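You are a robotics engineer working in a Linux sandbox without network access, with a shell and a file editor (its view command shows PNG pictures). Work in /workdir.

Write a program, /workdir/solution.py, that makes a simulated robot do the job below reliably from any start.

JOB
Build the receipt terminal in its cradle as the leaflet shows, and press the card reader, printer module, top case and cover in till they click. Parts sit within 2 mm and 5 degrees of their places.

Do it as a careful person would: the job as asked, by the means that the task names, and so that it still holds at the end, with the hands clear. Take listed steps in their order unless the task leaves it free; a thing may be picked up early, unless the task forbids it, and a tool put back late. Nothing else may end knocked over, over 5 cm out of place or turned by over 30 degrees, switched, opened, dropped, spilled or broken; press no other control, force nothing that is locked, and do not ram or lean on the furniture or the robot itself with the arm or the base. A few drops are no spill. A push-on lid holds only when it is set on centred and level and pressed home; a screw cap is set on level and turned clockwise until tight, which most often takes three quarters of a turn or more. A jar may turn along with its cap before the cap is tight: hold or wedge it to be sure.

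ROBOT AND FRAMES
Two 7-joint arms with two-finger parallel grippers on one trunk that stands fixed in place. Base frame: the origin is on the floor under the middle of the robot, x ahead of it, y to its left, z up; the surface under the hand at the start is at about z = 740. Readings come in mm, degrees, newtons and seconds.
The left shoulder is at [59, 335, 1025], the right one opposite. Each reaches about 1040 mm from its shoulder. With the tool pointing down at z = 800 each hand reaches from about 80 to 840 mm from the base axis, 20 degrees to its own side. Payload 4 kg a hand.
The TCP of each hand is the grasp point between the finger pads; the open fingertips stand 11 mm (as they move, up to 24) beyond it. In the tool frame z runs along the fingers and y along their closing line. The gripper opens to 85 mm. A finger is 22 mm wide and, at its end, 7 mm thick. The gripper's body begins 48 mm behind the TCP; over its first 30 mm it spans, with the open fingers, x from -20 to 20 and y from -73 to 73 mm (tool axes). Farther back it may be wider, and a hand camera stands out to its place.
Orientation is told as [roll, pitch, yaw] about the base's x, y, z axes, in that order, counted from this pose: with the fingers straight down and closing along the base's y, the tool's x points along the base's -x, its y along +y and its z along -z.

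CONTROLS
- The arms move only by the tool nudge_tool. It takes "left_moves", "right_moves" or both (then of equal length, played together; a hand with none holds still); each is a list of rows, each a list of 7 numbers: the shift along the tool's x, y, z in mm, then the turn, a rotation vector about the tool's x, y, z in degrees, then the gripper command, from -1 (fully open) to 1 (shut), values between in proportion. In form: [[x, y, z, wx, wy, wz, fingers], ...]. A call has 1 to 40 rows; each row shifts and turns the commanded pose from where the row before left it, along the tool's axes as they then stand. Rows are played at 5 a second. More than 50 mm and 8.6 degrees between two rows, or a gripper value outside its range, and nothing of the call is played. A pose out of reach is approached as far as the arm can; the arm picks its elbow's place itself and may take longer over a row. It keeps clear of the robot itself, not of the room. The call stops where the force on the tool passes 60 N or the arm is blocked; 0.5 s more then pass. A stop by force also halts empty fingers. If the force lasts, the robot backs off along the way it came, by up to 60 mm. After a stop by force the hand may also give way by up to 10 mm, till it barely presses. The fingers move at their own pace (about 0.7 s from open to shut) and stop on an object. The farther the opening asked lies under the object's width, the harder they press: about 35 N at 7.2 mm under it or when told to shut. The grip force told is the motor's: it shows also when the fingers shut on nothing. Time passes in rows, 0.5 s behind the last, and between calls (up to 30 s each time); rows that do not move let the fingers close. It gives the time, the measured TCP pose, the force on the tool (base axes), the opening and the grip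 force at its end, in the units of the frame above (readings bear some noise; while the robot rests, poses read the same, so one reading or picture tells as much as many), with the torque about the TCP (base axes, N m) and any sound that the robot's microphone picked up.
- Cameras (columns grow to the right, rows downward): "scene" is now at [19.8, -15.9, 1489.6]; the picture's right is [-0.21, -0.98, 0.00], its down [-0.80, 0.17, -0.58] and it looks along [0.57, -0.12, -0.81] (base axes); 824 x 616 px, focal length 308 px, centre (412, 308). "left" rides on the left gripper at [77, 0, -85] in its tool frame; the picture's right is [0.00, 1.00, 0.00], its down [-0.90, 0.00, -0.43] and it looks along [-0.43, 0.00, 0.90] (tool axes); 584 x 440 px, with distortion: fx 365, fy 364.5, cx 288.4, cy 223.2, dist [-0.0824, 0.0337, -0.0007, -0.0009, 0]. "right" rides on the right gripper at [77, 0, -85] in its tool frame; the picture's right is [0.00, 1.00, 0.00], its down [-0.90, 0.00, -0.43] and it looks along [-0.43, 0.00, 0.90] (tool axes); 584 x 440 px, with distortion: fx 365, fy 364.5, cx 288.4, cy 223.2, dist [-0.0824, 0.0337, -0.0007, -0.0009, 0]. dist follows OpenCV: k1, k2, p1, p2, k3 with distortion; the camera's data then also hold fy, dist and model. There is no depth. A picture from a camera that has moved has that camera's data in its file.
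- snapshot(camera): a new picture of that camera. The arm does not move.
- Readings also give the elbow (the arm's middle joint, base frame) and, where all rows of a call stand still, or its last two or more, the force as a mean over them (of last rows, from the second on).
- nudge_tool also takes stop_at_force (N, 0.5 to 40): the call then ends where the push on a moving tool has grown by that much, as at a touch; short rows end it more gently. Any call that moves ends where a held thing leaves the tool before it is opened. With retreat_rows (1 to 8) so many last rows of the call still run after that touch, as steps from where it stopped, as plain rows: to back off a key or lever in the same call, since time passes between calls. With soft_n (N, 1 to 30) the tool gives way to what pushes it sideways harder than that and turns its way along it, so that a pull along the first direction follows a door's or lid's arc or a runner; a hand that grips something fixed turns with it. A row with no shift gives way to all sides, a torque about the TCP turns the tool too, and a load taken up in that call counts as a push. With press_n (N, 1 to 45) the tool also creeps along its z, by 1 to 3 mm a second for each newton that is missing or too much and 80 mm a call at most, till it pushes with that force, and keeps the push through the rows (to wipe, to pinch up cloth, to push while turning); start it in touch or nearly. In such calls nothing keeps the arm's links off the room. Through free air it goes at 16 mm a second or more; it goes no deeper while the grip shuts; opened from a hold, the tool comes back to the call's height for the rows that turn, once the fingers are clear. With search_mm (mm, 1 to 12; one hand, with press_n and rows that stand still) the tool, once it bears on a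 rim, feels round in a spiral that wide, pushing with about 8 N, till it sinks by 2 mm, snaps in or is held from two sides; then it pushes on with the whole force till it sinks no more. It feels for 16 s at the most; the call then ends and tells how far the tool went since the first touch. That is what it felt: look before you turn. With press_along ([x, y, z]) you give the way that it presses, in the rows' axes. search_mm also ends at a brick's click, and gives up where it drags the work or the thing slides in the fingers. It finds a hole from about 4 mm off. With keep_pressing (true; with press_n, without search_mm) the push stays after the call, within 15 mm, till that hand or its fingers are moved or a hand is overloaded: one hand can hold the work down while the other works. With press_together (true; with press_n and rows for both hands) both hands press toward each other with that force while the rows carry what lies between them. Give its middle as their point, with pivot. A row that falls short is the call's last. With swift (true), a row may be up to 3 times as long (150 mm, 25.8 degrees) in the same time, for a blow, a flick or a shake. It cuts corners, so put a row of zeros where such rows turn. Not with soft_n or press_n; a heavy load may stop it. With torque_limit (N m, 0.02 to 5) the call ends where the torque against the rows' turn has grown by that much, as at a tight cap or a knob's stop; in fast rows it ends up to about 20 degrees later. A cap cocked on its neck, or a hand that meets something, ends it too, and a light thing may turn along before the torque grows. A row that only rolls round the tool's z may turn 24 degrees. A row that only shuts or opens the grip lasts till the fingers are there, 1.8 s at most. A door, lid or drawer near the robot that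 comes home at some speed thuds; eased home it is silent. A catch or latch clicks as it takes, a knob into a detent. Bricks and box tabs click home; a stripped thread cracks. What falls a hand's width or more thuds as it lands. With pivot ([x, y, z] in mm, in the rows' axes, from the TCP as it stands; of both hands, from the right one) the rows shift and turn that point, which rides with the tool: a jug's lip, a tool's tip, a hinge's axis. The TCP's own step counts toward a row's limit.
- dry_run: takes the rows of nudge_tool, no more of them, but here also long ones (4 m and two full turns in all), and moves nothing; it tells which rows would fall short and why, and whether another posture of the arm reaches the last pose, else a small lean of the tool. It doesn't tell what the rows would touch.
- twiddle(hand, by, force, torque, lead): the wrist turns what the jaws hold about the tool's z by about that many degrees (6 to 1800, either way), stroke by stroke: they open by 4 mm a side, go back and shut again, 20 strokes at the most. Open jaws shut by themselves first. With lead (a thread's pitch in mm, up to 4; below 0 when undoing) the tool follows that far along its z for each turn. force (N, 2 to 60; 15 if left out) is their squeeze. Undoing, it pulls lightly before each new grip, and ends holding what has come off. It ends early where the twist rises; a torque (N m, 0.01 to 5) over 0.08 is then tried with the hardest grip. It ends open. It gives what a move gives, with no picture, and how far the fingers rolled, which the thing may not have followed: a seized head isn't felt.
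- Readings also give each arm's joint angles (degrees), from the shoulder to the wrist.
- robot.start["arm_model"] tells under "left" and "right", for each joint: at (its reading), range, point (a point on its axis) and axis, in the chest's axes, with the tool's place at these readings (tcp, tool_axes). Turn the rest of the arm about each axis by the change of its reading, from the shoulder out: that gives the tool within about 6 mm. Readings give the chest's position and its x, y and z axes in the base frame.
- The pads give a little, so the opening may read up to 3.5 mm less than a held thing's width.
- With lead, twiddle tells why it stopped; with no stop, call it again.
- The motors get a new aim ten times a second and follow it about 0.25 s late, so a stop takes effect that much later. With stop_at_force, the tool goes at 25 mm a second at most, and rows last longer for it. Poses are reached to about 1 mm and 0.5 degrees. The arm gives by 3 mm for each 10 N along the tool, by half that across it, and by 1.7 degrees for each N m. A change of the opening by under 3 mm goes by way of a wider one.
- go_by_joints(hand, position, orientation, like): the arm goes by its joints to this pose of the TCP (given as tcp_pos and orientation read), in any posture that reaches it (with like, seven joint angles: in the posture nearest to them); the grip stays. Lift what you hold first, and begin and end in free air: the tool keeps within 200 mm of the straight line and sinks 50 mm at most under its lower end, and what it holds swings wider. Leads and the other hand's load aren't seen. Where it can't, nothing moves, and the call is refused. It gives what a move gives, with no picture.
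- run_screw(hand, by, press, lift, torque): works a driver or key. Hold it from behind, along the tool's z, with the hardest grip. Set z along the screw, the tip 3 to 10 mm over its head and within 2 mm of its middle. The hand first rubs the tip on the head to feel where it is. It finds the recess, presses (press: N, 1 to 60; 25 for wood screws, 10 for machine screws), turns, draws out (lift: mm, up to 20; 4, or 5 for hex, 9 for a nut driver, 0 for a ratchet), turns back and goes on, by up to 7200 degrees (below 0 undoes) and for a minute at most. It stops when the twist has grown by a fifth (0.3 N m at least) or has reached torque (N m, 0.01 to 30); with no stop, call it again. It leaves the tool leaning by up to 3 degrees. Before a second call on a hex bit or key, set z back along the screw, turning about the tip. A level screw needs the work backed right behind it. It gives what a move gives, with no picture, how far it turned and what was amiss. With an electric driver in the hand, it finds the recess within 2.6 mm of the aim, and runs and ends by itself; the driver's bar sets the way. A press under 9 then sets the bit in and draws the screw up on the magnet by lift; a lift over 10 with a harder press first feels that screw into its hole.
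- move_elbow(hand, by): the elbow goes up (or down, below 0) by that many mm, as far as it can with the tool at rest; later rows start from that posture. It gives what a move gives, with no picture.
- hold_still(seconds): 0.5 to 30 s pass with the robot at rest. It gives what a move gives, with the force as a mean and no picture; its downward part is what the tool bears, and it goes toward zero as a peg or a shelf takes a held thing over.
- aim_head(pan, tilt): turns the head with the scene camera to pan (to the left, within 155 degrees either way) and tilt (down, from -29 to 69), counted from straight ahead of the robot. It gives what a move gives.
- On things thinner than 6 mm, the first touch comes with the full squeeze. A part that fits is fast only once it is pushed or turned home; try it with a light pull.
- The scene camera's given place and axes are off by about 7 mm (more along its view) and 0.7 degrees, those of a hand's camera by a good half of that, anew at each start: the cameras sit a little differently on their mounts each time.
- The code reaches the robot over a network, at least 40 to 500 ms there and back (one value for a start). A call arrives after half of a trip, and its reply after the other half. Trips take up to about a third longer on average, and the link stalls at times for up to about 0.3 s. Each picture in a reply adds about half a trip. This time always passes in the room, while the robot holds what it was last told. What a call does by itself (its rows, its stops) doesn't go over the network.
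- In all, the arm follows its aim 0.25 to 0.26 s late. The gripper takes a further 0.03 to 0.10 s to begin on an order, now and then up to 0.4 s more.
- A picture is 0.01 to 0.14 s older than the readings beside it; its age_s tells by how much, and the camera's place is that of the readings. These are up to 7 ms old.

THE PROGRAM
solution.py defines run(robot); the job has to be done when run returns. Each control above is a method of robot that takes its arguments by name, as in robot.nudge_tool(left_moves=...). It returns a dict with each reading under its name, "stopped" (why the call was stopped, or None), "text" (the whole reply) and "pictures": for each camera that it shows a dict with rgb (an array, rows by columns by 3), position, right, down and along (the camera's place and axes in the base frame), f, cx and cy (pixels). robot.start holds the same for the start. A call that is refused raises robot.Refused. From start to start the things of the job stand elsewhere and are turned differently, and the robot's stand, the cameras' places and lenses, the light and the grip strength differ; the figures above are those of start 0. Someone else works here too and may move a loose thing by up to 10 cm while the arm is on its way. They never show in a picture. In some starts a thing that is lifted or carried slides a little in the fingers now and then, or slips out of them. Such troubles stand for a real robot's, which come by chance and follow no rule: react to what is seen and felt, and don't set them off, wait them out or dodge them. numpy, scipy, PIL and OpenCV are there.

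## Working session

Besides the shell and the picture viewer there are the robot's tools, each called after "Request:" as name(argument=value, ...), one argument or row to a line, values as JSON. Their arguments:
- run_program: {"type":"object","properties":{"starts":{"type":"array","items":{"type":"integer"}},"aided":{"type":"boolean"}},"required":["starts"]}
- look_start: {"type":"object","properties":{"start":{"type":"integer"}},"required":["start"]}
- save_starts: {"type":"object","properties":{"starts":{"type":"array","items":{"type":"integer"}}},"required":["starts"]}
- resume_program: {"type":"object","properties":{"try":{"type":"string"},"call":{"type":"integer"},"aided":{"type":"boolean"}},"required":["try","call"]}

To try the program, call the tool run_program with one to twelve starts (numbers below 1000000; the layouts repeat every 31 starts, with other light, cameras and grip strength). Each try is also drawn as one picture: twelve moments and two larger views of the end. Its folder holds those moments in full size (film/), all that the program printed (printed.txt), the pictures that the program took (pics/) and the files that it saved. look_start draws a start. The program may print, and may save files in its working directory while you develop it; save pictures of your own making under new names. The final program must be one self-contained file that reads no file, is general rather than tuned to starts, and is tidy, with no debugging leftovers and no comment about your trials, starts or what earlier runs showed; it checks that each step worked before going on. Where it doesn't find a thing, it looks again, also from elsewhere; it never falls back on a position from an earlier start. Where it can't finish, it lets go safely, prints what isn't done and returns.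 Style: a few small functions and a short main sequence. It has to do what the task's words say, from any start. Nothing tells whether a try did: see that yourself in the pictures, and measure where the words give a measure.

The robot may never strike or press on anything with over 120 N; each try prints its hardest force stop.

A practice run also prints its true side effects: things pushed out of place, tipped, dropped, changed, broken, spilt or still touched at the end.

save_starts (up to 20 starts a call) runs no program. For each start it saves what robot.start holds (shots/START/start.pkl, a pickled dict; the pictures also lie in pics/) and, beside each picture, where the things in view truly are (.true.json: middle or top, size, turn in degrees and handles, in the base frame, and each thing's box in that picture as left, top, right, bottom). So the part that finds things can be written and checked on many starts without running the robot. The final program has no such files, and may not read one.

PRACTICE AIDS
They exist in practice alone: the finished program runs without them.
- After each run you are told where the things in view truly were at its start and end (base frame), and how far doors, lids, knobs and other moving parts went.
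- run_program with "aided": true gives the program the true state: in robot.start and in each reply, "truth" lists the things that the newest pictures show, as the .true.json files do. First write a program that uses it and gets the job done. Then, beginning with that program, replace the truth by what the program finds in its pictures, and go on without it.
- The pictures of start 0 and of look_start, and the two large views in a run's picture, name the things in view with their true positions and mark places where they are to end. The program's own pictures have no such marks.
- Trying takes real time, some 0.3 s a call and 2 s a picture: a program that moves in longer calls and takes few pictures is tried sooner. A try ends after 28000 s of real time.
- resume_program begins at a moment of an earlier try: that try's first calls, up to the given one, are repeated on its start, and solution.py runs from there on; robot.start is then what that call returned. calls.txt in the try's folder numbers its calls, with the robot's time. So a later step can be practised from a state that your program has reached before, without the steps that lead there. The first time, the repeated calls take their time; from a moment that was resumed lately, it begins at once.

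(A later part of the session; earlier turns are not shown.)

```bash
cd /workdir && cat dev/p1*.py dev/p2*.py
```

```text
"""Build the receipt terminal in its cradle.

Every part is known as a few convex solids. The hand cameras are calibrated on the cradle, the parts are
found by colour and measured by their edges, on the bench, in the fingers and in the case.
Units are mm, degrees and newtons. A pose is a 4 x 4 matrix. The axes of a part are those of the finished
terminal: x from the card slot to the printer, y to the left, z up from the part's underside.
"""
import contextlib
import functools
import itertools
from dataclasses import dataclass, field

import cv2
import numpy as np
from scipy.fft import irfft2, rfft2
from scipy.ndimage import gaussian_filter1d
from scipy.optimize import least_squares
from scipy.spatial import ConvexHull
from scipy.spatial.transform import Rotation

# ---------------------------------------------------------------- poses


def pose(shift=(0, 0, 0), turn=(0, 0, 0)):
    """The pose with this shift and this rotation vector."""
    matrix = np.eye(4)
    matrix[:3, :3] = Rotation.from_rotvec(np.array(turn, float), degrees=True).as_matrix()
    matrix[:3, 3] = shift
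    return matrix


def flat(x, y, z, yaw=0.0):
    return pose((x, y, z), (0, 0, yaw))


def bearing(yaw):
    return flat(0, 0, 0, yaw)[:3, 0]


def raised(matrix, by):
    return flat(0, 0, by) @ matrix


def inv(matrix):
    return np.linalg.inv(matrix)


def apply(matrix, points):
    return np.asarray(points, float) @ matrix[:3, :3].T + matrix[:3, 3]


def turn_of(matrix):
    return Rotation.from_matrix(matrix[:3, :3]).as_rotvec(degrees=True)


def yaw_of(matrix):
    return np.degrees(np.arctan2(matrix[1, 0], matrix[0, 0]))


def tilt_of(matrix):
    return np.degrees(np.arccos(np.clip(matrix[2, 2], -1, 1)))


def wrap(angle):
    return (angle + 180) % 360 - 180


def gap(a, b):
    """Distance and angle between two poses."""
    return np.linalg.norm(a[:3, 3] - b[:3, 3]), np.linalg.norm(turn_of(inv(a) @ b))


def unit(vectors):
    return vectors / (np.linalg.norm(vectors, axis=-1, keepdims=True) + 1e-9)


# ---------------------------------------------------------------- shapes


def box(x, y, z, colour, bevel=0.0):
    """A box between these bounds, as (corners, colour); a bevel rounds its edges."""
    corners = np.array(list(itertools.product(x, y, z)), float)
    if bevel:
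        inward = np.sign(corners.mean(0) - corners) * bevel
        steps = [(0, 1, 1), (1, 0, 1), (1, 1, 0), (.3, .3, 1), (.3, 1, .3), (1, .3, .3)]
        corners = np.vstack([corners + inward * step for step in steps])
    return corners, colour


def prism(axis, span, outline, colour):
    """A convex outline drawn out along one of the axes; the outline gives the other two coordinates."""
    return np.vstack([np.insert(np.array(outline, float), axis, end, axis=1) for end in span]), colour


def rod(axis, span, middle, radius, colour, sides=12):
    angles = np.arange(sides) * 2 * np.pi / sides
    return prism(axis, span, np.add(middle, np.multiply(radius, np.c_[np.cos(angles), np.sin(angles)])), colour)


def mirrored(axis, *solids):
    """The solids and their mirror images along this axis."""
    flip = np.where(np.arange(3) == axis, -1, 1)
    return [*solids, *((corners * flip, colour) for corners, colour in solids)]


class Shape:
    """Convex solids, with their face planes, points sampled along their edges, and the usual height of their top."""

    def __init__(self, *solids):
        self.solids, self.starts = solids, []
        planes, colours, samples = [], [], []
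        for corners, colour in solids:
            hull = ConvexHull(corners)
            faces = np.unique(hull.equations.round(4) + 0.0, axis=0)
            self.starts.append(len(planes))
            planes.extend(faces)
            colours.append(colour)
            samples.extend(self.edge_samples(hull))
        self.planes, self.colours = np.array(planes), np.array(colours, float)
        self.points, self.tangents, self.left, self.right = np.transpose(samples, (1, 0, 2))
        self.corners = np.vstack([corners for corners, _ in solids])
        self.low, self.high = self.corners.min(0), self.corners.max(0)
        self.middle, self.size = (self.low + self.high) / 2, self.high - self.low
        above = np.stack(np.meshgrid(*np.linspace(self.low, self.high, 20).T[:2], 1000), -1).reshape(-1, 3)
        depth = self.cast(above, np.tile((0, 0, -1.0), (len(above), 1)))[0]
        self.top = 1000 - np.percentile(depth[depth < np.inf], 35)

    @staticmethod
    def edge_samples(hull, spacing=2.5):
        for face, (triangle, neighbours) in enumerate(zip(hull.simplices, hull.neighbors)):
            for k, other in enumerate(neighbours):
                left, right = hull.equations[face, :3], hull.equations[other, :3]
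                if other > face and left @ right < 0.9999:
                    a, b = hull.points[np.delete(triangle, k)]
                    count = int(np.linalg.norm(b - a) / spacing + 0.3)
                    for i in range(count):
                        yield a + (b - a) * (i + 0.75) / (count + 0.5), unit(b - a), left, right

    def cast(self, origins, directions):
        """Depth, solid and face normal where each ray first meets the shape (depth inf for a miss)."""
        slope = directions @ self.planes[:, :3].T
        slope[slope == 0] = 1e-9
        depth = -(origins @ self.planes[:, :3].T + self.planes[:, 3]) / slope
        entering = np.where(slope < 0, depth, -np.inf)
        enter = np.maximum.reduceat(entering, self.starts, axis=1)
        leave = np.minimum.reduceat(np.where(slope > 0, depth, np.inf), self.starts, axis=1)
        enter[(enter > leave) | (enter < 0)] = np.inf
        nearest = enter.min(1)
        face = (entering == nearest[:, None]).argmax(1)
        return nearest, enter.argmin(1), self.planes[face, :3]

    def lowest(self, where):
        return apply(where, self.corners)[:, 2].min()

    def laid(self, turn):
        """The pose in which the shape, turned by this rotation vector, stands on the ground over the origin."""
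        turned = pose(turn=turn) @ pose(-self.middle)
        return raised(turned, -self.lowest(turned))

    def clearance(self, points):
        """About how far the nearest of these points stays outside the shape."""
        return np.maximum.reduceat(points @ self.planes[:, :3].T + self.planes[:, 3], self.starts, axis=1).min()


TEAL, BROWN, GREY, LIGHT = (62, 132, 140), (160, 102, 60), (135, 137, 140), (170, 172, 175)
WHITE, STEEL, BLACK, GLASS = (235, 232, 222), (195, 196, 198), (38, 38, 42), (72, 86, 98)
RED, YELLOW, GREEN, BLUE = (215, 70, 60), (225, 195, 60), (60, 160, 85), (66, 106, 175)
ORANGE, OLIVE, LAMINATE, HOLE = (225, 145, 65), (140, 130, 50), (62, 78, 72), (50, 70, 72)
CHARCOAL, SHADOW, SHEEN = (66, 66, 69), (25, 40, 60), (70, 105, 112)

BENCH = Shape(box((-390, 600), (-1000, 1000), (-10, 0), TEAL))
LEAFLET = Shape(prism(1, (-210, 210), ((198, 0), (324, 266), (390, 0)), WHITE))
WALL = Shape(box((393, 400), (-500, 500), (0, 300), LIGHT))
NEST = Shape(
    box((-120, 120), (-57.9, 57.9), (0, 7.8), BROWN),
    *mirrored(1, *mirrored(0, box((70, 115.8), (44.4, 54), (8, 18.5), BROWN),
                           box((106.5, 115.8), (31.5, 44.4), (8, 18.5), BROWN))))
CASE = Shape(
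    box((-103, 103), (-41, 41), (8, 11), GREY),
    *mirrored(0, box((102.5, 104.8), (-39, 39), (10, 30), LIGHT)),
    *(box((x - 1, x + 1), (-12, 12), (11, 16.5), GREY) for x in (-51.6, 19.7)),
    *mirrored(1, box((-102, 102), (40.4, 43), (10, 30), LIGHT),
              *(box((x - 5, x + 5), (24, 28.5), (11, 30), LIGHT) for x in (-68, -3)),
              *(box((x - 5, x + 5), (28.5, 40.2), (11, 34.7), LIGHT) for x in (-68, -3)),
              *(rod(2, (34.7, 42), (x, 34), 1.6, LIGHT, 6) for x in (-68, -3)),
              box((-99.3, -95.8), (23, 28), (11, 30), LIGHT), box((-43, 13), (19.7, 22), (11, 16.5), GREY),
              box((27.8, 30.4), (17, 28), (11, 34), LIGHT), box((38.5, 42), (30, 39.5), (11, 30), LIGHT)))
CRADLE = Shape(*NEST.solids, *CASE.solids)
BOARD_REST = Shape(box((-25, 25), (-18, 18), (-14, 0), BLACK))
ROLL_REST = Shape(box((-17, 17), (-25, 25), (0, 4), CHARCOAL), *mirrored(0, box((11, 15), (-25, 25), (4, 9), CHARCOAL)))
READER = Shape(
    box((-8, 13), (-20, 20), (0.4, 9.5), GREY),
    box((-7.7, 13), (-20, 20), (9.5, 9.7), STEEL),
    box((13, 14), (-20, 20), (0.4, 9.5), BLACK),
    box((-14, 14), (-20, 20), (0, 0.4), CHARCOAL),
    box((-14, -8), (-20, 20), (0.4, 9.7), ORANGE),
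    box((-14.1, -14), (-17, 17), (4.3, 5.8), BLACK))
BATTERY = Shape(
    box((-34, 34), (-19, 19), (0, 18), GREEN, bevel=4),
    box((-22.1, 22.1), (-12.1, 12.1), (18, 18.2), WHITE),
    box((-16, -6.5), (-8.7, 8.7), (18.2, 18.3), GREY))
BOARD = Shape(
    box((-63, 63), (-28, 28), (0, 3), LAMINATE),
    box((-51.8, -8), (-22.8, 14.8), (3, 6), STEEL),
    box((-2.5, 10), (-22, 0), (3, 5), STEEL),
    box((16.4, 32.5), (-18, -1), (3, 7), WHITE),
    box((12.5, 34), (2.5, 20), (3, 5), OLIVE),
    box((-55.5, -46.5), (19.5, 26.5), (3, 6), STEEL),
    box((53, 62), (14.5, 26.5), (3, 5), STEEL),
    box((-62, -56), (-24, 23), (3, 6), BLACK),
    rod(2, (3, 6.4), (49.5, -12), 11, YELLOW),
    rod(2, (6.4, 6.5), (49.5, -12), 6, STEEL))
PRINTER = Shape(
    box((-26, -7.7), (-31, 31), (11, 26.8), BLACK),
    box((26.5, 28.8), (-31, 31), (16, 26.8), BLACK),
    prism(1, (-31, 31), ((-11, 11), (-7, 11), (3, 3.5), (14, 3.5), (14, 1), (-7, 1)), BLACK),
    prism(1, (-31, 31), ((14, 1), (14, 3.5), (26.5, 16), (28.8, 16), (23.5, 5.5)), BLACK),
    box((-25.7, -20.8), (-28, 28), (26.8, 31.3), STEEL),
    *mirrored(1, box((-25, -11.5), (28.7, 31), (29.5, 31.5), GREY),
              box((-24.5, -14.5), (33, 35.5), (12, 23), BLACK), box((12, 22), (33, 35.5), (18, 26.5), BLACK),
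              prism(1, (31, 33), ((-26.5, 11), (-26.5, 28.5), (-24, 31.5), (-9.5, 31.5), (-6.5, 28), (-9, 11)), BLACK),
              prism(1, (31, 33), ((-12, 11), (-9, 28), (29.4, 28), (29.4, 16), (24, 5), (15, 0), (-9, 0)), BLACK),
              prism(1, (31, 33), ((10, 28), (12.5, 31.5), (24.5, 31.5), (28.5, 28)), BLACK)),
    box((-22, -13.5), (33, 36), (25, 31), WHITE),
    rod(1, (33, 34.2), (6, 13.3), (11, 7.3), YELLOW),
    rod(1, (-37, -35.5), (-20, 18), 4.8, WHITE),
    rod(1, (-36, -33), (-13, 25.7), 3.6, WHITE),
    box((-29.5, -26), (-20.5, -14), (19.5, 25), WHITE),
    box((-26.8, -26), (-7.5, 3.3), (15, 24), BROWN),
    box((-27.5, -26), (14, 25), (16.5, 24), STEEL))
KEYPAD = Shape(
    box((-30, 30), (-38, 38), (0, 4.2), WHITE),
    *mirrored(1, rod(2, (4.2, 4.3), (0, 34), 2.4, HOLE, 6)),
    box((-15, 25.7), (-26.6, 26.6), (4.2, 13), BLACK),
    box((-25, -15), (-26, 26), (4.2, 11), BLACK),
    *(box((-25.7, -16.3), (y - 8.2, y + 8.2), (4.2, 13), colour)
      for y, colour in ((18.4, RED), (0, YELLOW), (-18.4, GREEN))))
DISPLAY = Shape(
    box((-28, 28), (-38, 38), (0, 5.1), STEEL),
    *mirrored(1, rod(2, (5.1, 5.2), (0, 34), 2.4, HOLE, 6)),
    box((-21.6, 21.6), (-26.8, 26.8), (5.1, 9.5), BLACK),
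    box((-18.5, 18.5), (-23.9, 23.9), (9.5, 10), GLASS))
TOP_CASE = Shape(
    *mirrored(0, box((62, 69.5), (-43, 43), (0, 16.2), BLUE, bevel=2.5), box((61.6, 62), (-36, 36), (0, 14), SHADOW)),
    *(box(x, (-30, 30), (14, 16.2), BLUE) for x in ((-65, -59.9), (-4.7, 10), (55.4, 65))),
    *mirrored(1, box((-69.5, 69.5), (36, 43), (0, 16.2), BLUE, bevel=2.5), box((-65, 65), (28, 39), (14, 16.2), BLUE),
              box((-62, 62), (35.6, 36), (0, 14), SHADOW),
              prism(1, (35, 39), ((-55, 16), (-37, 31.2), (4, 31.2), (6, 16)), BLUE)))
ROLL = Shape(rod(1, (-28.5, 28.5), (0, 15), 15, WHITE, 32), rod(1, (-28.6, 28.6), (0, 15), 5.5, BLACK))
COVER = Shape(
    box((-35.5, 35.5), (-43, 43), (0, 24.6), WHITE, bevel=3),
    box((-27.2, -24.2), (-30, 30), (24.6, 24.7), BLACK),
    box((-6, 6), (-16, 16), (24.6, 35), WHITE, bevel=1.5))


def tip_reach(width):
    """How far the fingertips stand beyond the tool point at this opening."""
    return np.interp(width, (0, 10, 25.5, 40.6, 55, 70.7, 85), (23.9, 24.1, 23.9, 22.3, 19.8, 16.0, 10.5))


@functools.cache
def finger_shape(width):
    """The fingers and their links in the tool's axes, drawn a little stout."""
    y, z = width / 2, tip_reach(width)
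    return Shape(*mirrored(1, box((-12.5, 12.5), (y - 0.7, y + 9), (z - 40, z + 1), BLACK),
                           prism(0, (-8, 8), np.add((y, z), ((7, 0), (14, -10), (16, -42), (7, -42))), BLACK),
                           box((-15, 15), (y + 1, y + 22), (z - 80, z - 40), BLACK),
                           box((-15, 15), (y + 15, y + 52), (z - 90, z - 48), BLACK)))


# ---------------------------------------------------------------- seeing


class Picture:
    """A camera picture; correction is the camera's true pose in the axes of the reported one."""

    def __init__(self, data, correction=np.eye(4), fingers=()):
        self.rgb = cv2.GaussianBlur(data["rgb"].astype(np.float32), (0, 0), 0.7)
        self.reported = np.eye(4)
        self.reported[:3, :3] = Rotation.from_matrix(np.c_[data["right"], data["down"], data["along"]]).as_matrix()
        self.reported[:3, 3] = data["position"]
        self.pose = self.reported @ correction
        self.lens = np.array([[data["f"], 0, data["cx"]], [0, data.get("fy", data["f"]), data["cy"]], [0, 0, 1.0]])
        self.dist = np.array(data.get("dist", np.zeros(5)), float)
        self.fingers = list(fingers)

    def project(self, points):
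        local = apply(inv(self.pose), points)
        x, y = np.moveaxis(np.clip(local[..., :2] / np.maximum(local[..., 2:], 1), -2, 2), -1, 0)
        k1, k2, p1, p2, k3 = self.dist
        r2 = x * x + y * y
        radial = 1 + r2 * (k1 + r2 * (k2 + r2 * k3))
        bent = np.stack([x * radial + 2 * p1 * x * y + p2 * (r2 + 2 * x * x),
                         y * radial + 2 * p2 * x * y + p1 * (r2 + 2 * y * y)], -1)
        return bent * np.diag(self.lens)[:2] + self.lens[:2, 2]

    def rays(self, pixels):
        straight = cv2.undistortPoints(np.array(pixels, float).reshape(-1, 1, 2), self.lens, self.dist)[:, 0]
        return unit(np.c_[straight, np.ones(len(straight))] @ self.pose[:3, :3].T)

    def holds(self, pixels, margin=4):
        return np.all((pixels > margin) & (pixels < np.array(self.rgb.shape[1::-1]) - 1 - margin), axis=-1)

    def grid(self, step, first=0):
        return np.stack(np.meshgrid(*(np.arange(first, size, step) for size in self.rgb.shape[1::-1])), -1)

    def clear(self):
        """The share of each pixel that the fingers leave free."""
        grid = self.grid(4, 2)
        free = render(self.fingers, self.pose[:3, 3], self.rays(grid))[2].reshape(grid.shape[:2]) < 0
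        return cv2.resize(cv2.erode(free.astype(np.float32), np.ones((3, 3))), self.rgb.shape[1::-1])

    def shows(self, pixels):
        """Which of a two-dimensional array of pixels lie in the picture, clear of the fingers."""
        return cv2.remap(self.clear, pixels.astype(np.float32), None, cv2.INTER_LINEAR) > 0.9

    def sample(self, pixels):
        """Colours at a two-dimensional array of pixels."""
        return cv2.remap(self.rgb, pixels.astype(np.float32), None, cv2.INTER_LINEAR, borderMode=cv2.BORDER_REPLICATE)


def render(scene, origins, directions):
    """Colour, depth and index of the thing that each ray meets; scene is a list of (shape, pose).

    Steep faces of steel mirror the bench.
    """
    colour, depth = np.zeros((len(directions), 3)), np.full(len(directions), np.inf)
    index = np.full(len(directions), -1)
    for k, (shape, where) in enumerate(scene):
        starts = np.broadcast_to(apply(inv(where), origins), directions.shape)
        local = directions @ where[:3, :3]
        radius = np.linalg.norm(shape.high - shape.middle)
        near = np.flatnonzero(np.linalg.norm(np.cross(shape.middle - starts, local), axis=1) < radius)
        hit, solid, normal = shape.cast(starts[near], local[near])
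        first = hit < depth[near]
        near, paint, normal = near[first], shape.colours[solid[first]], normal[first]
        upward = normal @ where[2, :3]
        mirrors = np.all(paint == STEEL, 1) & (directions[near, 2] < 2 * upward * np.sum(local[near] * normal, 1))
        colour[near] = np.where(mirrors[:, None], SHEEN, paint * (0.6 + 0.4 * upward[:, None]))
        depth[near], index[near] = hit[first], k
    return colour, depth, index


def from_above(scene, x, y):
    """The scene's colours and heights on the grid of these coordinates."""
    origins = np.stack(np.meshgrid(x, y, 2000, indexing="ij"), -1).reshape(-1, 3)
    colour, depth, _ = render(scene, origins, np.tile((0, 0, -1.0), (len(origins), 1)))
    return colour.reshape(len(x), len(y), 3), 2000 - depth.reshape(len(x), len(y))


@dataclass
class Edges:
    """The visible edge points of a shape, and how strongly the picture steps near each."""
    points: np.ndarray
    pixels: np.ndarray
    normals: np.ndarray
    strength: np.ndarray

    @property
    def offsets(self):
        """The offsets along the normals, in pixels, for which the strength is given."""
        return (np.arange(self.strength.shape[1]) - self.strength.shape[1] // 2) / 2

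    def shifts(self, picture, where):
        """How far each point moves along its normal with the shape at this pose."""
        return np.sum((picture.project(apply(where, self.points)) - self.pixels) * self.normals, 1)

    def nearest_peak(self, around, within):
        """For each point the offset of the best step near the given one, and its strength."""
        window = np.exp(-0.5 * ((self.offsets - around[:, None]) / within) ** 2)
        peaks = (self.strength >= np.roll(self.strength, 1, 1)) & (self.strength > np.roll(self.strength, -1, 1))
        peaks[:, [0, -1]] = False
        merit = self.strength * window * peaks
        best, rows = merit.argmax(1).clip(1, len(self.offsets) - 2), np.arange(len(around))
        before, at, after = (self.strength[rows, best + k] for k in (-1, 0, 1))
        between = np.clip(0.5 * (before - after) / np.minimum(before - 2 * at + after, -1e-6), -0.5, 0.5)
        return self.offsets[best] + between * (self.offsets[1] - self.offsets[0]), at * (merit.max(1) > 0.02)

    def matches(self):
        """The points, the pixels where the picture shows them, and the normals weighted by trust."""
        found, strength = self.nearest_peak(np.zeros(len(self.points)), 1.3)
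        return self.points, self.pixels + found[:, None] * self.normals, self.normals * strength[:, None]


def find_edges(picture, shape, where, scene, reach):
    """Compare the picture with the edges that the shape would show there, up to reach pixels to each side."""
    eye = picture.pose[:3, 3]
    sight = apply(inv(where), eye) - shape.points
    left, right = np.sum(sight * shape.left, 1) > 0, np.sum(sight * shape.right, 1) > 0
    sharp = np.sum(shape.left * shape.right, 1) < 0.6
    pixels = picture.project(apply(where, shape.points))
    in_shadow = (np.abs(shape.points[:, 2]) <= 0.5) & (tilt_of(where) < 45)
    keep = ((left != right) | (left & sharp)) & picture.holds(pixels) & ~in_shadow
    if not keep.any():
        return None
    points, pixels = shape.points[keep], pixels[keep]
    along = unit(picture.project(apply(where, points + shape.tangents[keep])) - pixels)
    normals = along[:, ::-1] * (-1, 1)
    everything = [(shape, where), *scene, *picture.fingers]
    probes = np.vstack([pixels, pixels + 1.2 * normals, pixels - 1.2 * normals])
    colour, depth, index = (np.stack(np.split(a, 3)) for a in render(everything, eye, picture.rays(probes)))
    step = colour[1] - colour[2]
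    keep = ((depth[0] > np.linalg.norm(apply(where, points) - eye, axis=1) - 0.6) & (np.linalg.norm(step, axis=1) > 25)
            & np.all(index <= len(scene), axis=0))
    if keep.sum() < 8:
        return None
    points, pixels, along, normals, step = (a[keep] for a in (points, pixels, along, normals, step))
    offsets = np.arange(-reach - 2, reach + 2.1, 0.5)
    across = pixels[:, None] + offsets[:, None] * normals[:, None]
    profile = sum(picture.sample(across + k * along[:, None]) for k in (-2, -1, 0, 1, 2)) / 5
    slope = np.gradient(profile, 0.5, axis=1)
    agreeing = np.maximum(np.einsum("nsc,nc->ns", slope, unit(step)), 0)
    strength = 0.8 * agreeing + 0.2 * np.linalg.norm(slope, axis=2)
    return Edges(points, pixels, normals, strength / (strength + 12))


def moved(shape, where, change):
    """The pose after a shift and turn (six numbers) in the shape's own axes, about its middle."""
    return where @ pose(shape.middle + change[:3], change[3:]) @ pose(-shape.middle)


def best_change(edges, jacobian, blur):
    """The change, in units of its spread, that lays the most edge points on steps of the picture."""
    random = np.random.default_rng(0)
    every = 1 + len(jacobian) // 400
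    count, jacobian = jacobian.shape[1], jacobian[::every]
    elite, scatter = np.zeros((1, count)), 1.0
    for size in (3000, 1000, 600, 400):
        strength = gaussian_filter1d(edges.strength[::every], 2 * max(blur * scatter, 0.5), axis=1, mode="nearest")
        strength[:, [0, -1]] = 0
        trials = elite[np.arange(size) % len(elite)] + scatter * random.standard_normal((size, count))
        trials[:len(elite)] = elite
        index = np.rint((trials @ jacobian.T - edges.offsets[0]) * 2).astype(int).clip(0, len(edges.offsets) - 1)
        score = strength[np.arange(len(jacobian)), index].mean(1) - 0.002 * np.sum(trials ** 2, 1)
        elite, scatter = trials[np.argsort(-score)[:12]], scatter * 0.35
    return elite[0]


def fit(pictures, shape, where, scene, spread):
    """Fit the shape's pose to the pictures' edges; spread tells how far off each of its six numbers may be.

    Returns the pose and the share of its edges that the pictures bear out.
    """
    spread = np.multiply(spread, (1.0, 1, 1, 1, shape is not ROLL, 1))
    basis = np.diag(spread)[np.flatnonzero(spread)]
    total, support = np.zeros(len(basis)), 0.0
    scale = pictures[0].lens[0, 0] / np.linalg.norm(apply(where, shape.middle) - pictures[0].pose[:3, 3])
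    swing = scale * (max(spread[:3]) + np.radians(max(spread[3:])) * np.linalg.norm(shape.high - shape.middle) / 2)
    for reach in (int(min(5 + 3 * swing, 70)), 4, 4):
        here, *nudged = (moved(shape, where, (total + k) @ basis) for k in (0, *np.eye(len(basis)) / 100))
        seen = [(picture, edges) for picture in pictures if (edges := find_edges(picture, shape, here, scene, reach))]
        if not seen:
            return where, 0.0
        jacobian = 100 * np.hstack([[edges.shifts(picture, near) for near in nudged] for picture, edges in seen]).T
        edges = Edges(*map(np.concatenate, zip(*(vars(edges).values() for _, edges in seen))))
        change = best_change(edges, jacobian, swing / 5) if reach > 4 else np.zeros(len(basis))
        for within in (2.0, 1.3, 1.0, 1.0):
            found, strength = edges.nearest_peak(jacobian @ change, within)
            miss = found - jacobian @ change
            weighted = jacobian.T * strength / (1 + (miss / (0.6 * within)) ** 2)
            change += np.linalg.solve(weighted @ jacobian + np.eye(len(basis)), weighted @ miss - total - change)
        total += change
        support = np.mean((strength > 0.25) & (np.abs(miss) < 1.2))
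    return moved(shape, where, total @ basis), support


class Markings:
    """The fine pattern that a picture shows on a shape, kept to know it again."""

    def __init__(self, picture, shape, where):
        grid, eye = picture.grid(3), picture.pose[:3, 3]
        rays = picture.rays(grid)
        _, depth, index = render([(shape, where), *picture.fingers], eye, rays)
        inner = cv2.erode(np.uint8(index == 0).reshape(grid.shape[:2]), np.ones((5, 5))).ravel() > 0
        self.points = np.vstack([shape.middle, apply(inv(where), eye + rays[inner] * depth[inner, None])])
        self.pattern = self.read(picture, where)

    def read(self, picture, where):
        grey, pixels = np.log(picture.rgb.mean(2) + 20), np.float32(picture.project(apply(where, self.points))[None])
        return unit(cv2.remap(grey - cv2.GaussianBlur(grey, (0, 0), 2.5), pixels, None, cv2.INTER_LINEAR)[0])

    def match(self, picture, where):
        return self.pattern @ self.read(picture, where)


def calibrate(pictures, cradle):
    """The camera's correction and the cradle's pose that explain these pictures best, and the miss in pixels."""
    scene = [(BENCH, cradle)]
    seen = [fit([picture], CRADLE, cradle, scene, (4, 4, 7, 0.3, 0.3, 1.5))[0] for picture in pictures]
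    numbers = np.zeros(9)

    def unpack(numbers):
        return pose(numbers[:3], numbers[3:6]), cradle @ flat(*numbers[6:8], 0, numbers[8])

    def misses(numbers, matches):
        correction, where = unpack(numbers)
        for picture in pictures:
            picture.pose = picture.reported @ correction
        return np.concatenate([np.sum((picture.project(apply(where, points)) - pixels) * normals, 1)
                               for picture, (points, pixels, normals) in zip(pictures, matches)])

    for scale in (3.0, 0.3, 0.3):
        matches = [find_edges(picture, CRADLE, where, scene, 4).matches() for picture, where in zip(pictures, seen)]
        numbers = least_squares(misses, numbers, args=(matches,), loss="cauchy", f_scale=scale, max_nfev=15).x
        miss = np.median(np.abs(misses(numbers, matches)))
        seen = [unpack(numbers)[1]] * len(pictures)
    return *unpack(numbers), miss
```

```bash
cd /workdir && cat dev/p3*.py dev/p4*.py
```

```text
# ---------------------------------------------------------------- moving

DOWN = np.diag([-1.0, 1, -1, 1])
CAMERA = np.array([[0, -0.9026, -0.4305, 77], [1, 0, 0, 0], [0, -0.4305, 0.9026, -85], [0, 0, 0, 1]])
WRIST, ARM_REACH = 309.5, 718
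POSTURE = [-18, 12, 0, 109, 0, 58, 158]


class Trouble(Exception):
    """A step did not work, and may be tried again."""


class Stuck(Exception):
    """The job cannot go on."""


def tool_pose(position, spin, lean=(0, 0, 0)):
    """The tool pointing down, spun about the vertical and then leant by a rotation vector."""
    return pose(position, lean) @ flat(0, 0, 0, spin) @ DOWN


def lean_of(tool):
    return unit(np.cross(tool[:3, 2], (0, 0, 1))) * tilt_of(tool @ DOWN)


class Hand:
    """One arm with its gripper and camera; aim is the pose that it was last told, tool the one that it reads."""

    def __init__(self, robot, side):
        self.robot, self.side, self.sign = robot, side, 1 if side == "left" else -1
        self.shoulder = np.array([59, 335 * self.sign, 1025])
        self.opening, self.correction, self.clicks, self.load = 85, np.eye(4), 0, None
        self.read(robot.start)
        self.aim = self.tool

    def read(self, reply):
        turn = Rotation.from_euler("xyz", reply[self.side + "_orientation"], degrees=True).as_rotvec(degrees=True)
        self.tool = pose(reply[self.side + "_tcp_pos"], turn) @ DOWN
        self.width, self.roll = reply[self.side + "_grip_width"], reply[self.side + "_joint angles"][6]
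        self.reply = reply
        self.listen(reply)

    def listen(self, reply):
        """Count the catches that take, less those that let go."""
        heard = str(reply.get("heard"))
        self.clicks += heard.count("snap") - heard.count("pop")

    def stretch(self, tool):
        """From the shoulder to the wrist."""
        return apply(tool, (0, 0, -WRIST)) - self.shoulder

    def spin_of(self, tool, roll=0):
        """The tool's spin, counted as the last joint has to follow it, and that joint's angle (near roll)."""
        stretch = self.stretch(tool)
        middle = np.degrees(np.arctan2(stretch[1], stretch[0])) + self.sign * (175 - roll)
        beyond = wrap(yaw_of(pose(turn=-lean_of(tool)) @ tool @ DOWN) - middle)
        return middle + beyond, roll - self.sign * beyond

    def reaches(self, tool):
        stretch = self.stretch(tool)
        return 330 < np.linalg.norm(stretch) < ARM_REACH and stretch[0] > 150 and abs(self.spin_of(tool)[1]) < 173

    def rows_to(self, targets, step):
        """Rows that lead from the aim through the targets."""
        poses, last = [self.aim], np.r_[self.aim[:3, 3], self.spin_of(self.aim, self.roll)[0], lean_of(self.aim)]
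        for target in targets:
            goal = np.r_[target[:3, 3], self.spin_of(target)[0], lean_of(target)]
            if abs(wrap(goal[3] - last[3])) < 10 and np.linalg.norm(goal[:3] - last[:3]) < 100:
                goal[3] = last[3] + wrap(goal[3] - last[3])
            count = 1 + int(max(np.linalg.norm(goal[:3] - last[:3]) / step, np.linalg.norm(goal[3:] - last[3:]) / 8))
            poses += [tool_pose(p[:3], p[3], p[4:]) for p in np.linspace(last, goal, count + 1)[1:]]
            last = goal
        steps = [inv(a) @ b for a, b in zip(poses, poses[1:])]
        return [[*map(float, (*step[:3, 3], *turn_of(step), 1 - self.opening / 42.5))] for step in steps]

    def play(self, rows, **options):
        """Play the rows; tells whether they ran to their end."""
        for first in range(0, len(rows), 40):
            self.read(self.robot.nudge_tool(**{self.side + "_moves": rows[first:first + 40]}, **options))
            if self.load and "left the tool" in str(self.reply["stopped"]):
                raise Trouble(f"the {self.load.part.name} has slipped out")
            if self.reply["stopped"]:
                return False
        return True

    def move(self, *targets, step=40):
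        """Go through free air."""
        for _ in range(2):
            done = self.play(self.rows_to(targets, step))
            miss, turn = gap(self.tool, targets[-1])
            if done and miss < 3 and turn < 1.5:
                self.aim = targets[-1]
                return
            self.aim, targets = self.tool, targets[-1:]
            if not done and "left the tool" not in self.reply["stopped"]:
                break
        if miss > 6 or turn > 3:
            raise Trouble(f"the {self.side} hand did not get to its place ({self.reply['stopped']})")

    def creep(self, target, force=5, step=2):
        """Go slowly until something pushes back with this force; tells whether something did."""
        done = self.play(self.rows_to([target], step), stop_at_force=force)
        self.aim = target if done else self.tool
        return not done

    def settle(self):
        self.read(self.robot.hold_still(seconds=0.5))

    def trim(self, target, within):
        """Close in on a near target; each move misses by a little, and the shorter it is the less."""
        for _ in range(4):
            near = np.all(np.abs(self.tool[:3, 3] - target[:3, 3]) < (within, within, 0.6))
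            if near and gap(self.tool, target)[1] < 1 or np.linalg.norm(self.reply[self.side + "_force"]) > 6:
                break
            self.aim = self.tool
            self.move(target, step=5)
        self.aim = self.tool

    def push(self, depth):
        """Aim this far below where the tool stands, then ease off; the arm's give makes about 1.5 N of each mm."""
        self.aim = self.tool
        self.play(self.rows_to([raised(self.aim, -by) for by in (depth, depth, 2)], 2.5))
        self.aim = self.tool

    def grip(self, opening):
        self.opening = float(np.clip(opening, 0, 85))
        self.play([[0, 0, 0, 0, 0, 0, 1 - self.opening / 42.5]])

    def holds_something(self):
        return self.width > self.opening + 1.5

    def look(self):
        self.settle()
        reply = self.robot.snapshot(camera=self.side)
        self.listen(reply)
        data, self.aim = dict(reply["pictures"][self.side], position=(self.tool @ CAMERA)[:3, 3]), self.tool
        return Picture(data, self.correction, [(finger_shape(self.width), self.tool)])

    def viewpoint(self, point, distance, roll=140):
        """A pose, as upright as the arm's reach allows, from which the camera faces this point."""
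        away = unit((point - self.shoulder) * (1, 1, 0))
        spin = np.degrees(np.arctan2(away[1], away[0])) + self.sign * (175 - roll)
        for lean in range(0, 50, 3):
            tool = tool_pose((0, 0, 0), spin, lean * np.cross(away, (0, 0, 1)))
            tool[:3, 3] = point - apply(tool @ CAMERA, (0, 0, distance))
            if np.linalg.norm(self.stretch(tool)) < ARM_REACH - 10:
                break
        return tool

    def unwind(self):
        """Go by the joints to the hand's own side, into a posture that leaves every joint room to turn."""
        for x, y, z in ((400, 440, 980), (380, 340, 1050), (480, 400, 1000)):
            with contextlib.suppress(self.robot.Refused):
                self.read(self.robot.go_by_joints(hand=self.side, position=[x, y * self.sign, z],
                                                  orientation=[0, 0, 40 * self.sign], like=POSTURE))
                self.aim = self.tool
                return

    def park(self):
        """Rise and stand by at the hand's own side."""
        spin = self.sign * np.clip(self.sign * self.spin_of(self.aim, self.roll)[0], 40, 320)
        aside = tool_pose((400, 440 * self.sign, 960), spin)
        if gap(self.aim, aside)[0] > 10:
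            self.move(raised(self.aim, max(0, 850 - self.aim[2, 3])), aside)


# ---------------------------------------------------------------- finding

BENCH_HEIGHT = 740
TABLE = [(BENCH, flat(600, 0, BENCH_HEIGHT))]
ON_PLANE, FREE = np.array([1, 1, 0, 0, 0, 1]), np.ones(6)
CELL = 2.5
SURVIVORS = ((70, 6), (70, 5), (60, 4), (40, 4), (25, 4), (16, 4), *[(12, 4)] * 4)    # families, and poses of each
UPRIGHT, OVERTURNED = (0, 0, 0), ((180, 0, 0), (90, 0, 0), (-90, 0, 0), (0, 90, 0), (0, -90, 0))


def tone(colours):
    """Colours on a scale on which hue counts for more than shade."""
    logs = np.log(colours.astype(np.float32) + 30)
    return logs - 0.7 * logs.mean(-1, keepdims=True) - 1.4


def likeness(picture, shape, where, scene):
    """How well the picture's colours agree with the shape standing there (1 at best), by how much that is better
    than with the scene alone, and what share of the shape is in view."""
    spans, up = list(np.linspace(shape.low - 7, shape.high + 7, 40).T), np.abs(where[2, :3]).argmax()
    spans[up] = shape.top if tilt_of(where) < 45 else shape.middle[up]
    pixels = picture.project(apply(where, np.stack(np.meshgrid(*spans), -1).reshape(-1, 3)))
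    pixels = pixels[picture.shows(pixels[None])[0]]
    if len(pixels) < 300:
        return 0.0, 0.0, 0.0
    (own, depth, _), (rest, behind, _) = (render(things, picture.pose[:3, 3], picture.rays(pixels))
                                          for things in ([(shape, where)], scene))
    tones = map(tone, (picture.sample(pixels[None])[0], np.where((depth < behind)[:, None], own, rest), rest))
    seen, drawn, without = (unit((a - a.mean(0)).ravel()) for a in tones)
    return seen @ drawn, seen @ drawn - max(seen @ without, 0), len(pixels) / 40 ** 2


def mean_likeness(pictures, shape, where, scene):
    """The same over several pictures, with the share of the one that shows most."""
    alike, gain, shares = np.transpose([likeness(picture, shape, where, scene) for picture in pictures])
    return *np.array([alike, gain]) @ shares / (shares.sum() + 1e-9), shares.max()


def measure(pictures, shape, starts, scene, spread):
    """Fit the shape from each of these poses; returns the best pose and its merit, from edges and colours together."""
    results = []
    for start in starts:
        where, support = fit(pictures, shape, start, scene, spread)
        alike, gain, share = mean_likeness(pictures, shape, where, scene)
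        merit = (alike + support) / 2 * np.clip(gain / 0.06, 0, 1) * min(share / 0.7, 1)
        sunk = max(BENCH_HEIGHT - 2 - shape.lowest(where), 0)
        results.append((where, merit - min(tilt_of(where), 30) / 1000 - sunk / 50))
    return best_of(results)


def best_of(results):
    return max(results, key=lambda result: result[1], default=(None, 0.0))


def both_ways(where):
    return [where, where @ flat(0, 0, 0, 180)]


@functools.cache
def top_view(shape, yaw):
    """The shape on the bench from straight above: three planes of contrast, rows along x and columns along y."""
    where = flat(0, 0, 0, yaw) @ shape.laid(UPRIGHT)
    half = np.abs(apply(where, shape.corners)).max(0) + 7
    x, y = (np.arange(-round(h / CELL), round(h / CELL) + 1) * CELL for h in half[:2])
    view = tone(cv2.GaussianBlur(from_above([(shape, where), (BENCH, np.eye(4))], x, y)[0], (0, 0), 0.6))
    return (view - view.mean((0, 1))).transpose(2, 0, 1)


def match_maps(picture, shape, grid):
    """For each heading, how like the shape's top view the picture is round each point of this level grid."""
    pixels = picture.project(grid)
    view, shown = tone(cv2.GaussianBlur(picture.sample(pixels), (0, 0), 0.6)), picture.shows(pixels)
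    view[~shown] = np.median(view[shown], axis=0)
    spectrum, squares, maps = rfft2(view.transpose(2, 0, 1)), np.sum(view ** 2, 2), []
    for yaw in range(0, 360, 12):
        template = top_view(shape, yaw)
        size = np.array(template.shape[1:])
        product = irfft2(np.sum(spectrum * rfft2(template, view.shape[:2]).conj(), 0)) / size.prod()
        means, power = (cv2.blur(a, size[::-1].tolist()) for a in (view, squares))
        drawn = 3 * np.mean(template ** 2)
        seen = np.maximum(power - np.einsum("rck,rck->rc", means, means), 0.2 * drawn)
        maps.append(np.pad(product[:1 - size[0], :1 - size[1]], np.c_[size // 2, size // 2]) / np.sqrt(drawn * seen))
    return np.array(maps)


def sightings(picture, shape, height):
    """Where the picture looks most like the shape standing level at this height, as (match, pose)."""
    eye, ahead = picture.pose[:3, 3], picture.pose[:3, 2]
    middle = eye + ahead * (height + shape.top - eye[2]) / ahead[2]
    grid = middle + CELL * np.dstack([*np.indices((256, 256)) - 128, np.zeros((256, 256))])
    maps = match_maps(picture, shape, grid)
    best, yaws = maps.max(0), 12 * maps.argmax(0)
    peaks = zip(*np.nonzero((best == cv2.dilate(best, np.ones((11, 11)))) & (best > 0.12)))
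    return [(best[peak], flat(*grid[peak][:2], height, yaws[peak]) @ shape.laid(UPRIGHT)) for peak in peaks]


def detect(pictures, shape, heights, scene, allowed=lambda where: True):
    """The shape's most likely level pose in any one of these pictures, among those allowed, and its merit."""
    found = [(match, where, picture) for picture in pictures for height in heights
             for match, where in sightings(picture, shape, height) if allowed(where)]
    results = []
    for _, where, picture in sorted(found, key=lambda sighting: -sighting[0])[:16]:
        results.append(measure([picture], shape, both_ways(where), scene, (4, 4, 0, 0, 0, 6)))
        if len(results) > 3 and best_of(results)[1] > 0.7:
            break
    return best_of(results)


@functools.cache
def aspects(shape):
    """Lines of sight from all sides; for each, the area that shows and points over it with their solids and normals."""
    radius, result = np.linalg.norm(shape.size) / 2, []
    plane = np.stack(np.meshgrid(*[np.linspace(-radius, radius, 36)] * 2), -1).reshape(-1, 2)
    for *across, sight in Rotation.random(500, 0).as_matrix():
        origins = radius * sight + plane @ across
        depth, solid, normal = shape.cast(shape.middle + origins, np.tile(-sight, (len(origins), 1)))
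        hits = np.flatnonzero(depth < np.inf)
        some = np.resize(np.random.default_rng(0).permutation(hits), 120)
        result.append((sight, len(hits), origins[some] - depth[some, None] * sight, solid[some], normal[some]))
    return [np.array(column) for column in zip(*result)]


def cells_at(coordinates, table):
    """The indices of the table's cells, each two units wide, at these coordinates."""
    return tuple(np.moveaxis(np.clip(coordinates / 2 + 0.5, 0, np.array(table.shape) - 1).astype(int), -1, 0))


def likely_turns(random, count):
    """Random rotation matrices of a thing that lies roughly on a face, most often on its underside or its top."""
    faces = random.choice([*[UPRIGHT] * 4, OVERTURNED[0], *OVERTURNED], count)
    tilts, yaws = random.normal(0, 18, (count, 3)), np.outer(random.uniform(0, 360, count), (0, 0, 1))
    yaws, tilts, faces = (Rotation.from_rotvec(turn, degrees=True) for turn in (yaws, tilts, faces))
    return (yaws * tilts * faces).as_matrix()


class Search:
    """Tries many poses of a shape at once, given as middles and rotation matrices, on the colours of some pictures."""

    def __init__(self, pictures, shape, scene):
        self.shape, self.corner = shape, apply(pictures[0].pose, (0, 0, 220))[:2] - 240
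        heights = np.maximum(from_above(scene, *(self.corner[:, None] + np.arange(0, 480, 2)))[1], BENCH_HEIGHT)
        self.floor = cv2.erode(heights, np.ones((4, 4)))
        self.rims = cv2.GaussianBlur(cv2.dilate(heights, np.ones((5, 5))), (0, 0), 4)
        self.views = [(picture, *self.colour_clues(picture, scene)) for picture in pictures]

    def height_of(self, points, over):
        return points[..., 2] - over[cells_at(points[..., :2] - self.corner, over)]

    def colour_clues(self, picture, scene):
        """For every other pixel, how much better each solid's colour explains it than the scene, whose nooks may lie
        in shadow; and the scene's depth."""
        pixels = picture.grid(2)
        eye, rays, seen = picture.pose[:3, 3], picture.rays(pixels), picture.sample(pixels)
        drawn, depth, _ = render(scene, eye, rays)
        light = 1 + np.clip(self.height_of(eye + rays * np.minimum(depth, 999)[:, None], self.rims) / 22, -0.7, 0)
        drawn, light = drawn.reshape(seen.shape), light.reshape(*seen.shape[:2], 1)
        seen = tone(seen * np.median(drawn.sum(2) / (seen.sum(2) + 1)))
        level, depth = 0.9 * self.shape.colours, depth.reshape(seen.shape[:2])
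        steep = np.where(np.all(self.shape.colours == STEEL, 1, keepdims=True), SHEEN, 0.55 * self.shape.colours)
        colours = (*(drawn * light ** power for power in (0, 0.5, 1, 1.5)), *level, *steep)
        misfits = np.log1p([70 * np.sum((seen - tone(colour)) ** 2, 2) for colour in colours])
        clues = np.where(picture.shows(pixels) & (depth < np.inf), misfits[:4].min(0) - misfits[4:], -0.4)
        clues[:, [0, -1]] = clues[:, :, [0, -1]] = -0.4
        return clues, depth

    def likely_places(self, random):
        """Points in the open that show much of the shape's colours round them: a family for each upright column."""
        columns = np.indices((16, 16, 1)).reshape(3, -1, 1).transpose(1, 2, 0) * 20 + (*self.corner + 80, BENCH_HEIGHT)
        points, size = columns + random.uniform(0, (20, 20, 85), (256, 800, 3)), int(np.median(self.shape.size) / 2)
        shares = np.bincount(aspects(self.shape)[3].ravel(), minlength=2 * len(self.shape.solids))
        heat = sum(np.log(0.1 + cv2.blur(np.average(np.maximum(clues, 0), 0, np.sqrt(shares)), (size, size)))
                   [cells_at(picture.project(points)[..., ::-1], depth)] for picture, clues, depth in self.views)
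        heat[self.height_of(points, self.floor) < 0] = -np.inf
        best = np.argsort(-heat.max(1))[:SURVIVORS[0][0]]
        return points[best[:, None], np.argsort(-heat[best], 1)[:, :60]]

    def rate(self, middles, turns):
        """Lift each pose out of the things under it; returns the middles and how well the pictures bear them out.

        A thing is more likely to lie on one of its faces than to lean.
        """
        outline = self.shape.points[::len(self.shape.points) // 80] - self.shape.middle
        sunk = -self.height_of(outline @ turns.transpose(0, 2, 1) + middles[:, None], self.floor).min(1)
        middles, scores = middles + np.outer(np.maximum(sunk - 1, 0), (0, 0, 1)), 0
        sights, areas, points, solids, normals = aspects(self.shape)
        for picture, clues, depth in self.views:
            eye = picture.pose[:3, 3]
            side = (np.einsum("nij,ni->nj", turns, eye - middles) @ sights.T).argmax(1)
            world = points[side] @ turns.transpose(0, 2, 1) + middles[:, None]
            cells = cells_at(picture.project(world)[..., ::-1], depth)
            in_front = np.linalg.norm(world - eye, axis=2) < depth[cells] + 3
            steep = np.einsum("npk,nk->np", normals[side], turns[:, 2]) < 0.45
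            colour = solids[side] + len(self.shape.solids) * steep
            scores += areas[side] * np.mean(clues[(colour, *cells)] * in_front, 1)
        return middles, scores * np.interp(np.abs(turns[:, 2]).max(1), (0.8, 1), (0.75, 1))

    def rough_poses(self):
        """Distinct poses that suit the pictures, the best first.

        In each round every pose gives way to the best of twelve variants, which differ less and less, and only the
        best poses of the best families are kept.
        """
        random = np.random.default_rng(0)
        places = self.likely_places(random)
        middles, families = np.tile(places.reshape(-1, 3), (12, 1, 1)), len(places)
        turns = np.array([likely_turns(random, len(variants)) for variants in middles])
        for step, (remaining, members) in enumerate(SURVIVORS):
            middles, scores = map(np.array, zip(*map(self.rate, middles, turns)))
            best = scores.max(0).reshape(families, -1)
            kept = np.argsort(-best)[:, :members] + best.shape[1] * np.arange(families)[:, None]
            kept, families = kept[np.argsort(-best.max(1))[:remaining]].ravel(), remaining
            middles, turns = (a[scores.argmax(0)[kept], kept] for a in (middles, turns))
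            shifts, twists = random.normal(0, 0.8 ** step, (2, 12, len(kept), 3)) * (np.arange(12) > 0)[:, None, None]
            middles = middles + 5 * shifts
            turns = np.array([Rotation.from_rotvec(0.35 * twist).as_matrix() @ turns for twist in twists])
        poses = []
        for k in np.argsort(-scores.max(0)[kept]):
            where = pose(middles[0, k], turn_of(turns[0, k])) @ pose(-self.shape.middle)
            if all(np.any(np.greater(gap(where, other), (8, 20))) for other in poses):
                poses.append(where)
        return poses


def detect_askew(pictures, shape, scene, allowed, guess):
    """The pose and merit of a shape that may lie anyhow and on other things, from views of one place from all sides."""
    results, spread, random = [], (3, 3, 3, 7, 7, 7), np.random.default_rng(0)
    for start in [guess, *filter(allowed, Search(pictures, shape, scene).rough_poses())][:24]:
        results.append(measure(pictures, shape, [start], scene, spread))
        if len(results) > 4 and best_of(results)[1] > 0.72:
            break
    for _ in range(2):
        where, merit = best_of(results)
        changes = [np.r_[0, 0, 0, flip] for flip in (UPRIGHT, *180 * np.eye(3))]
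        changes += [*random.normal(0, 1.5 * np.array(spread), (6, 6))] * int(merit < 0.72)
        results.append(measure(pictures, shape, [moved(shape, where, change) for change in changes], scene, spread))
    return best_of(results)
```

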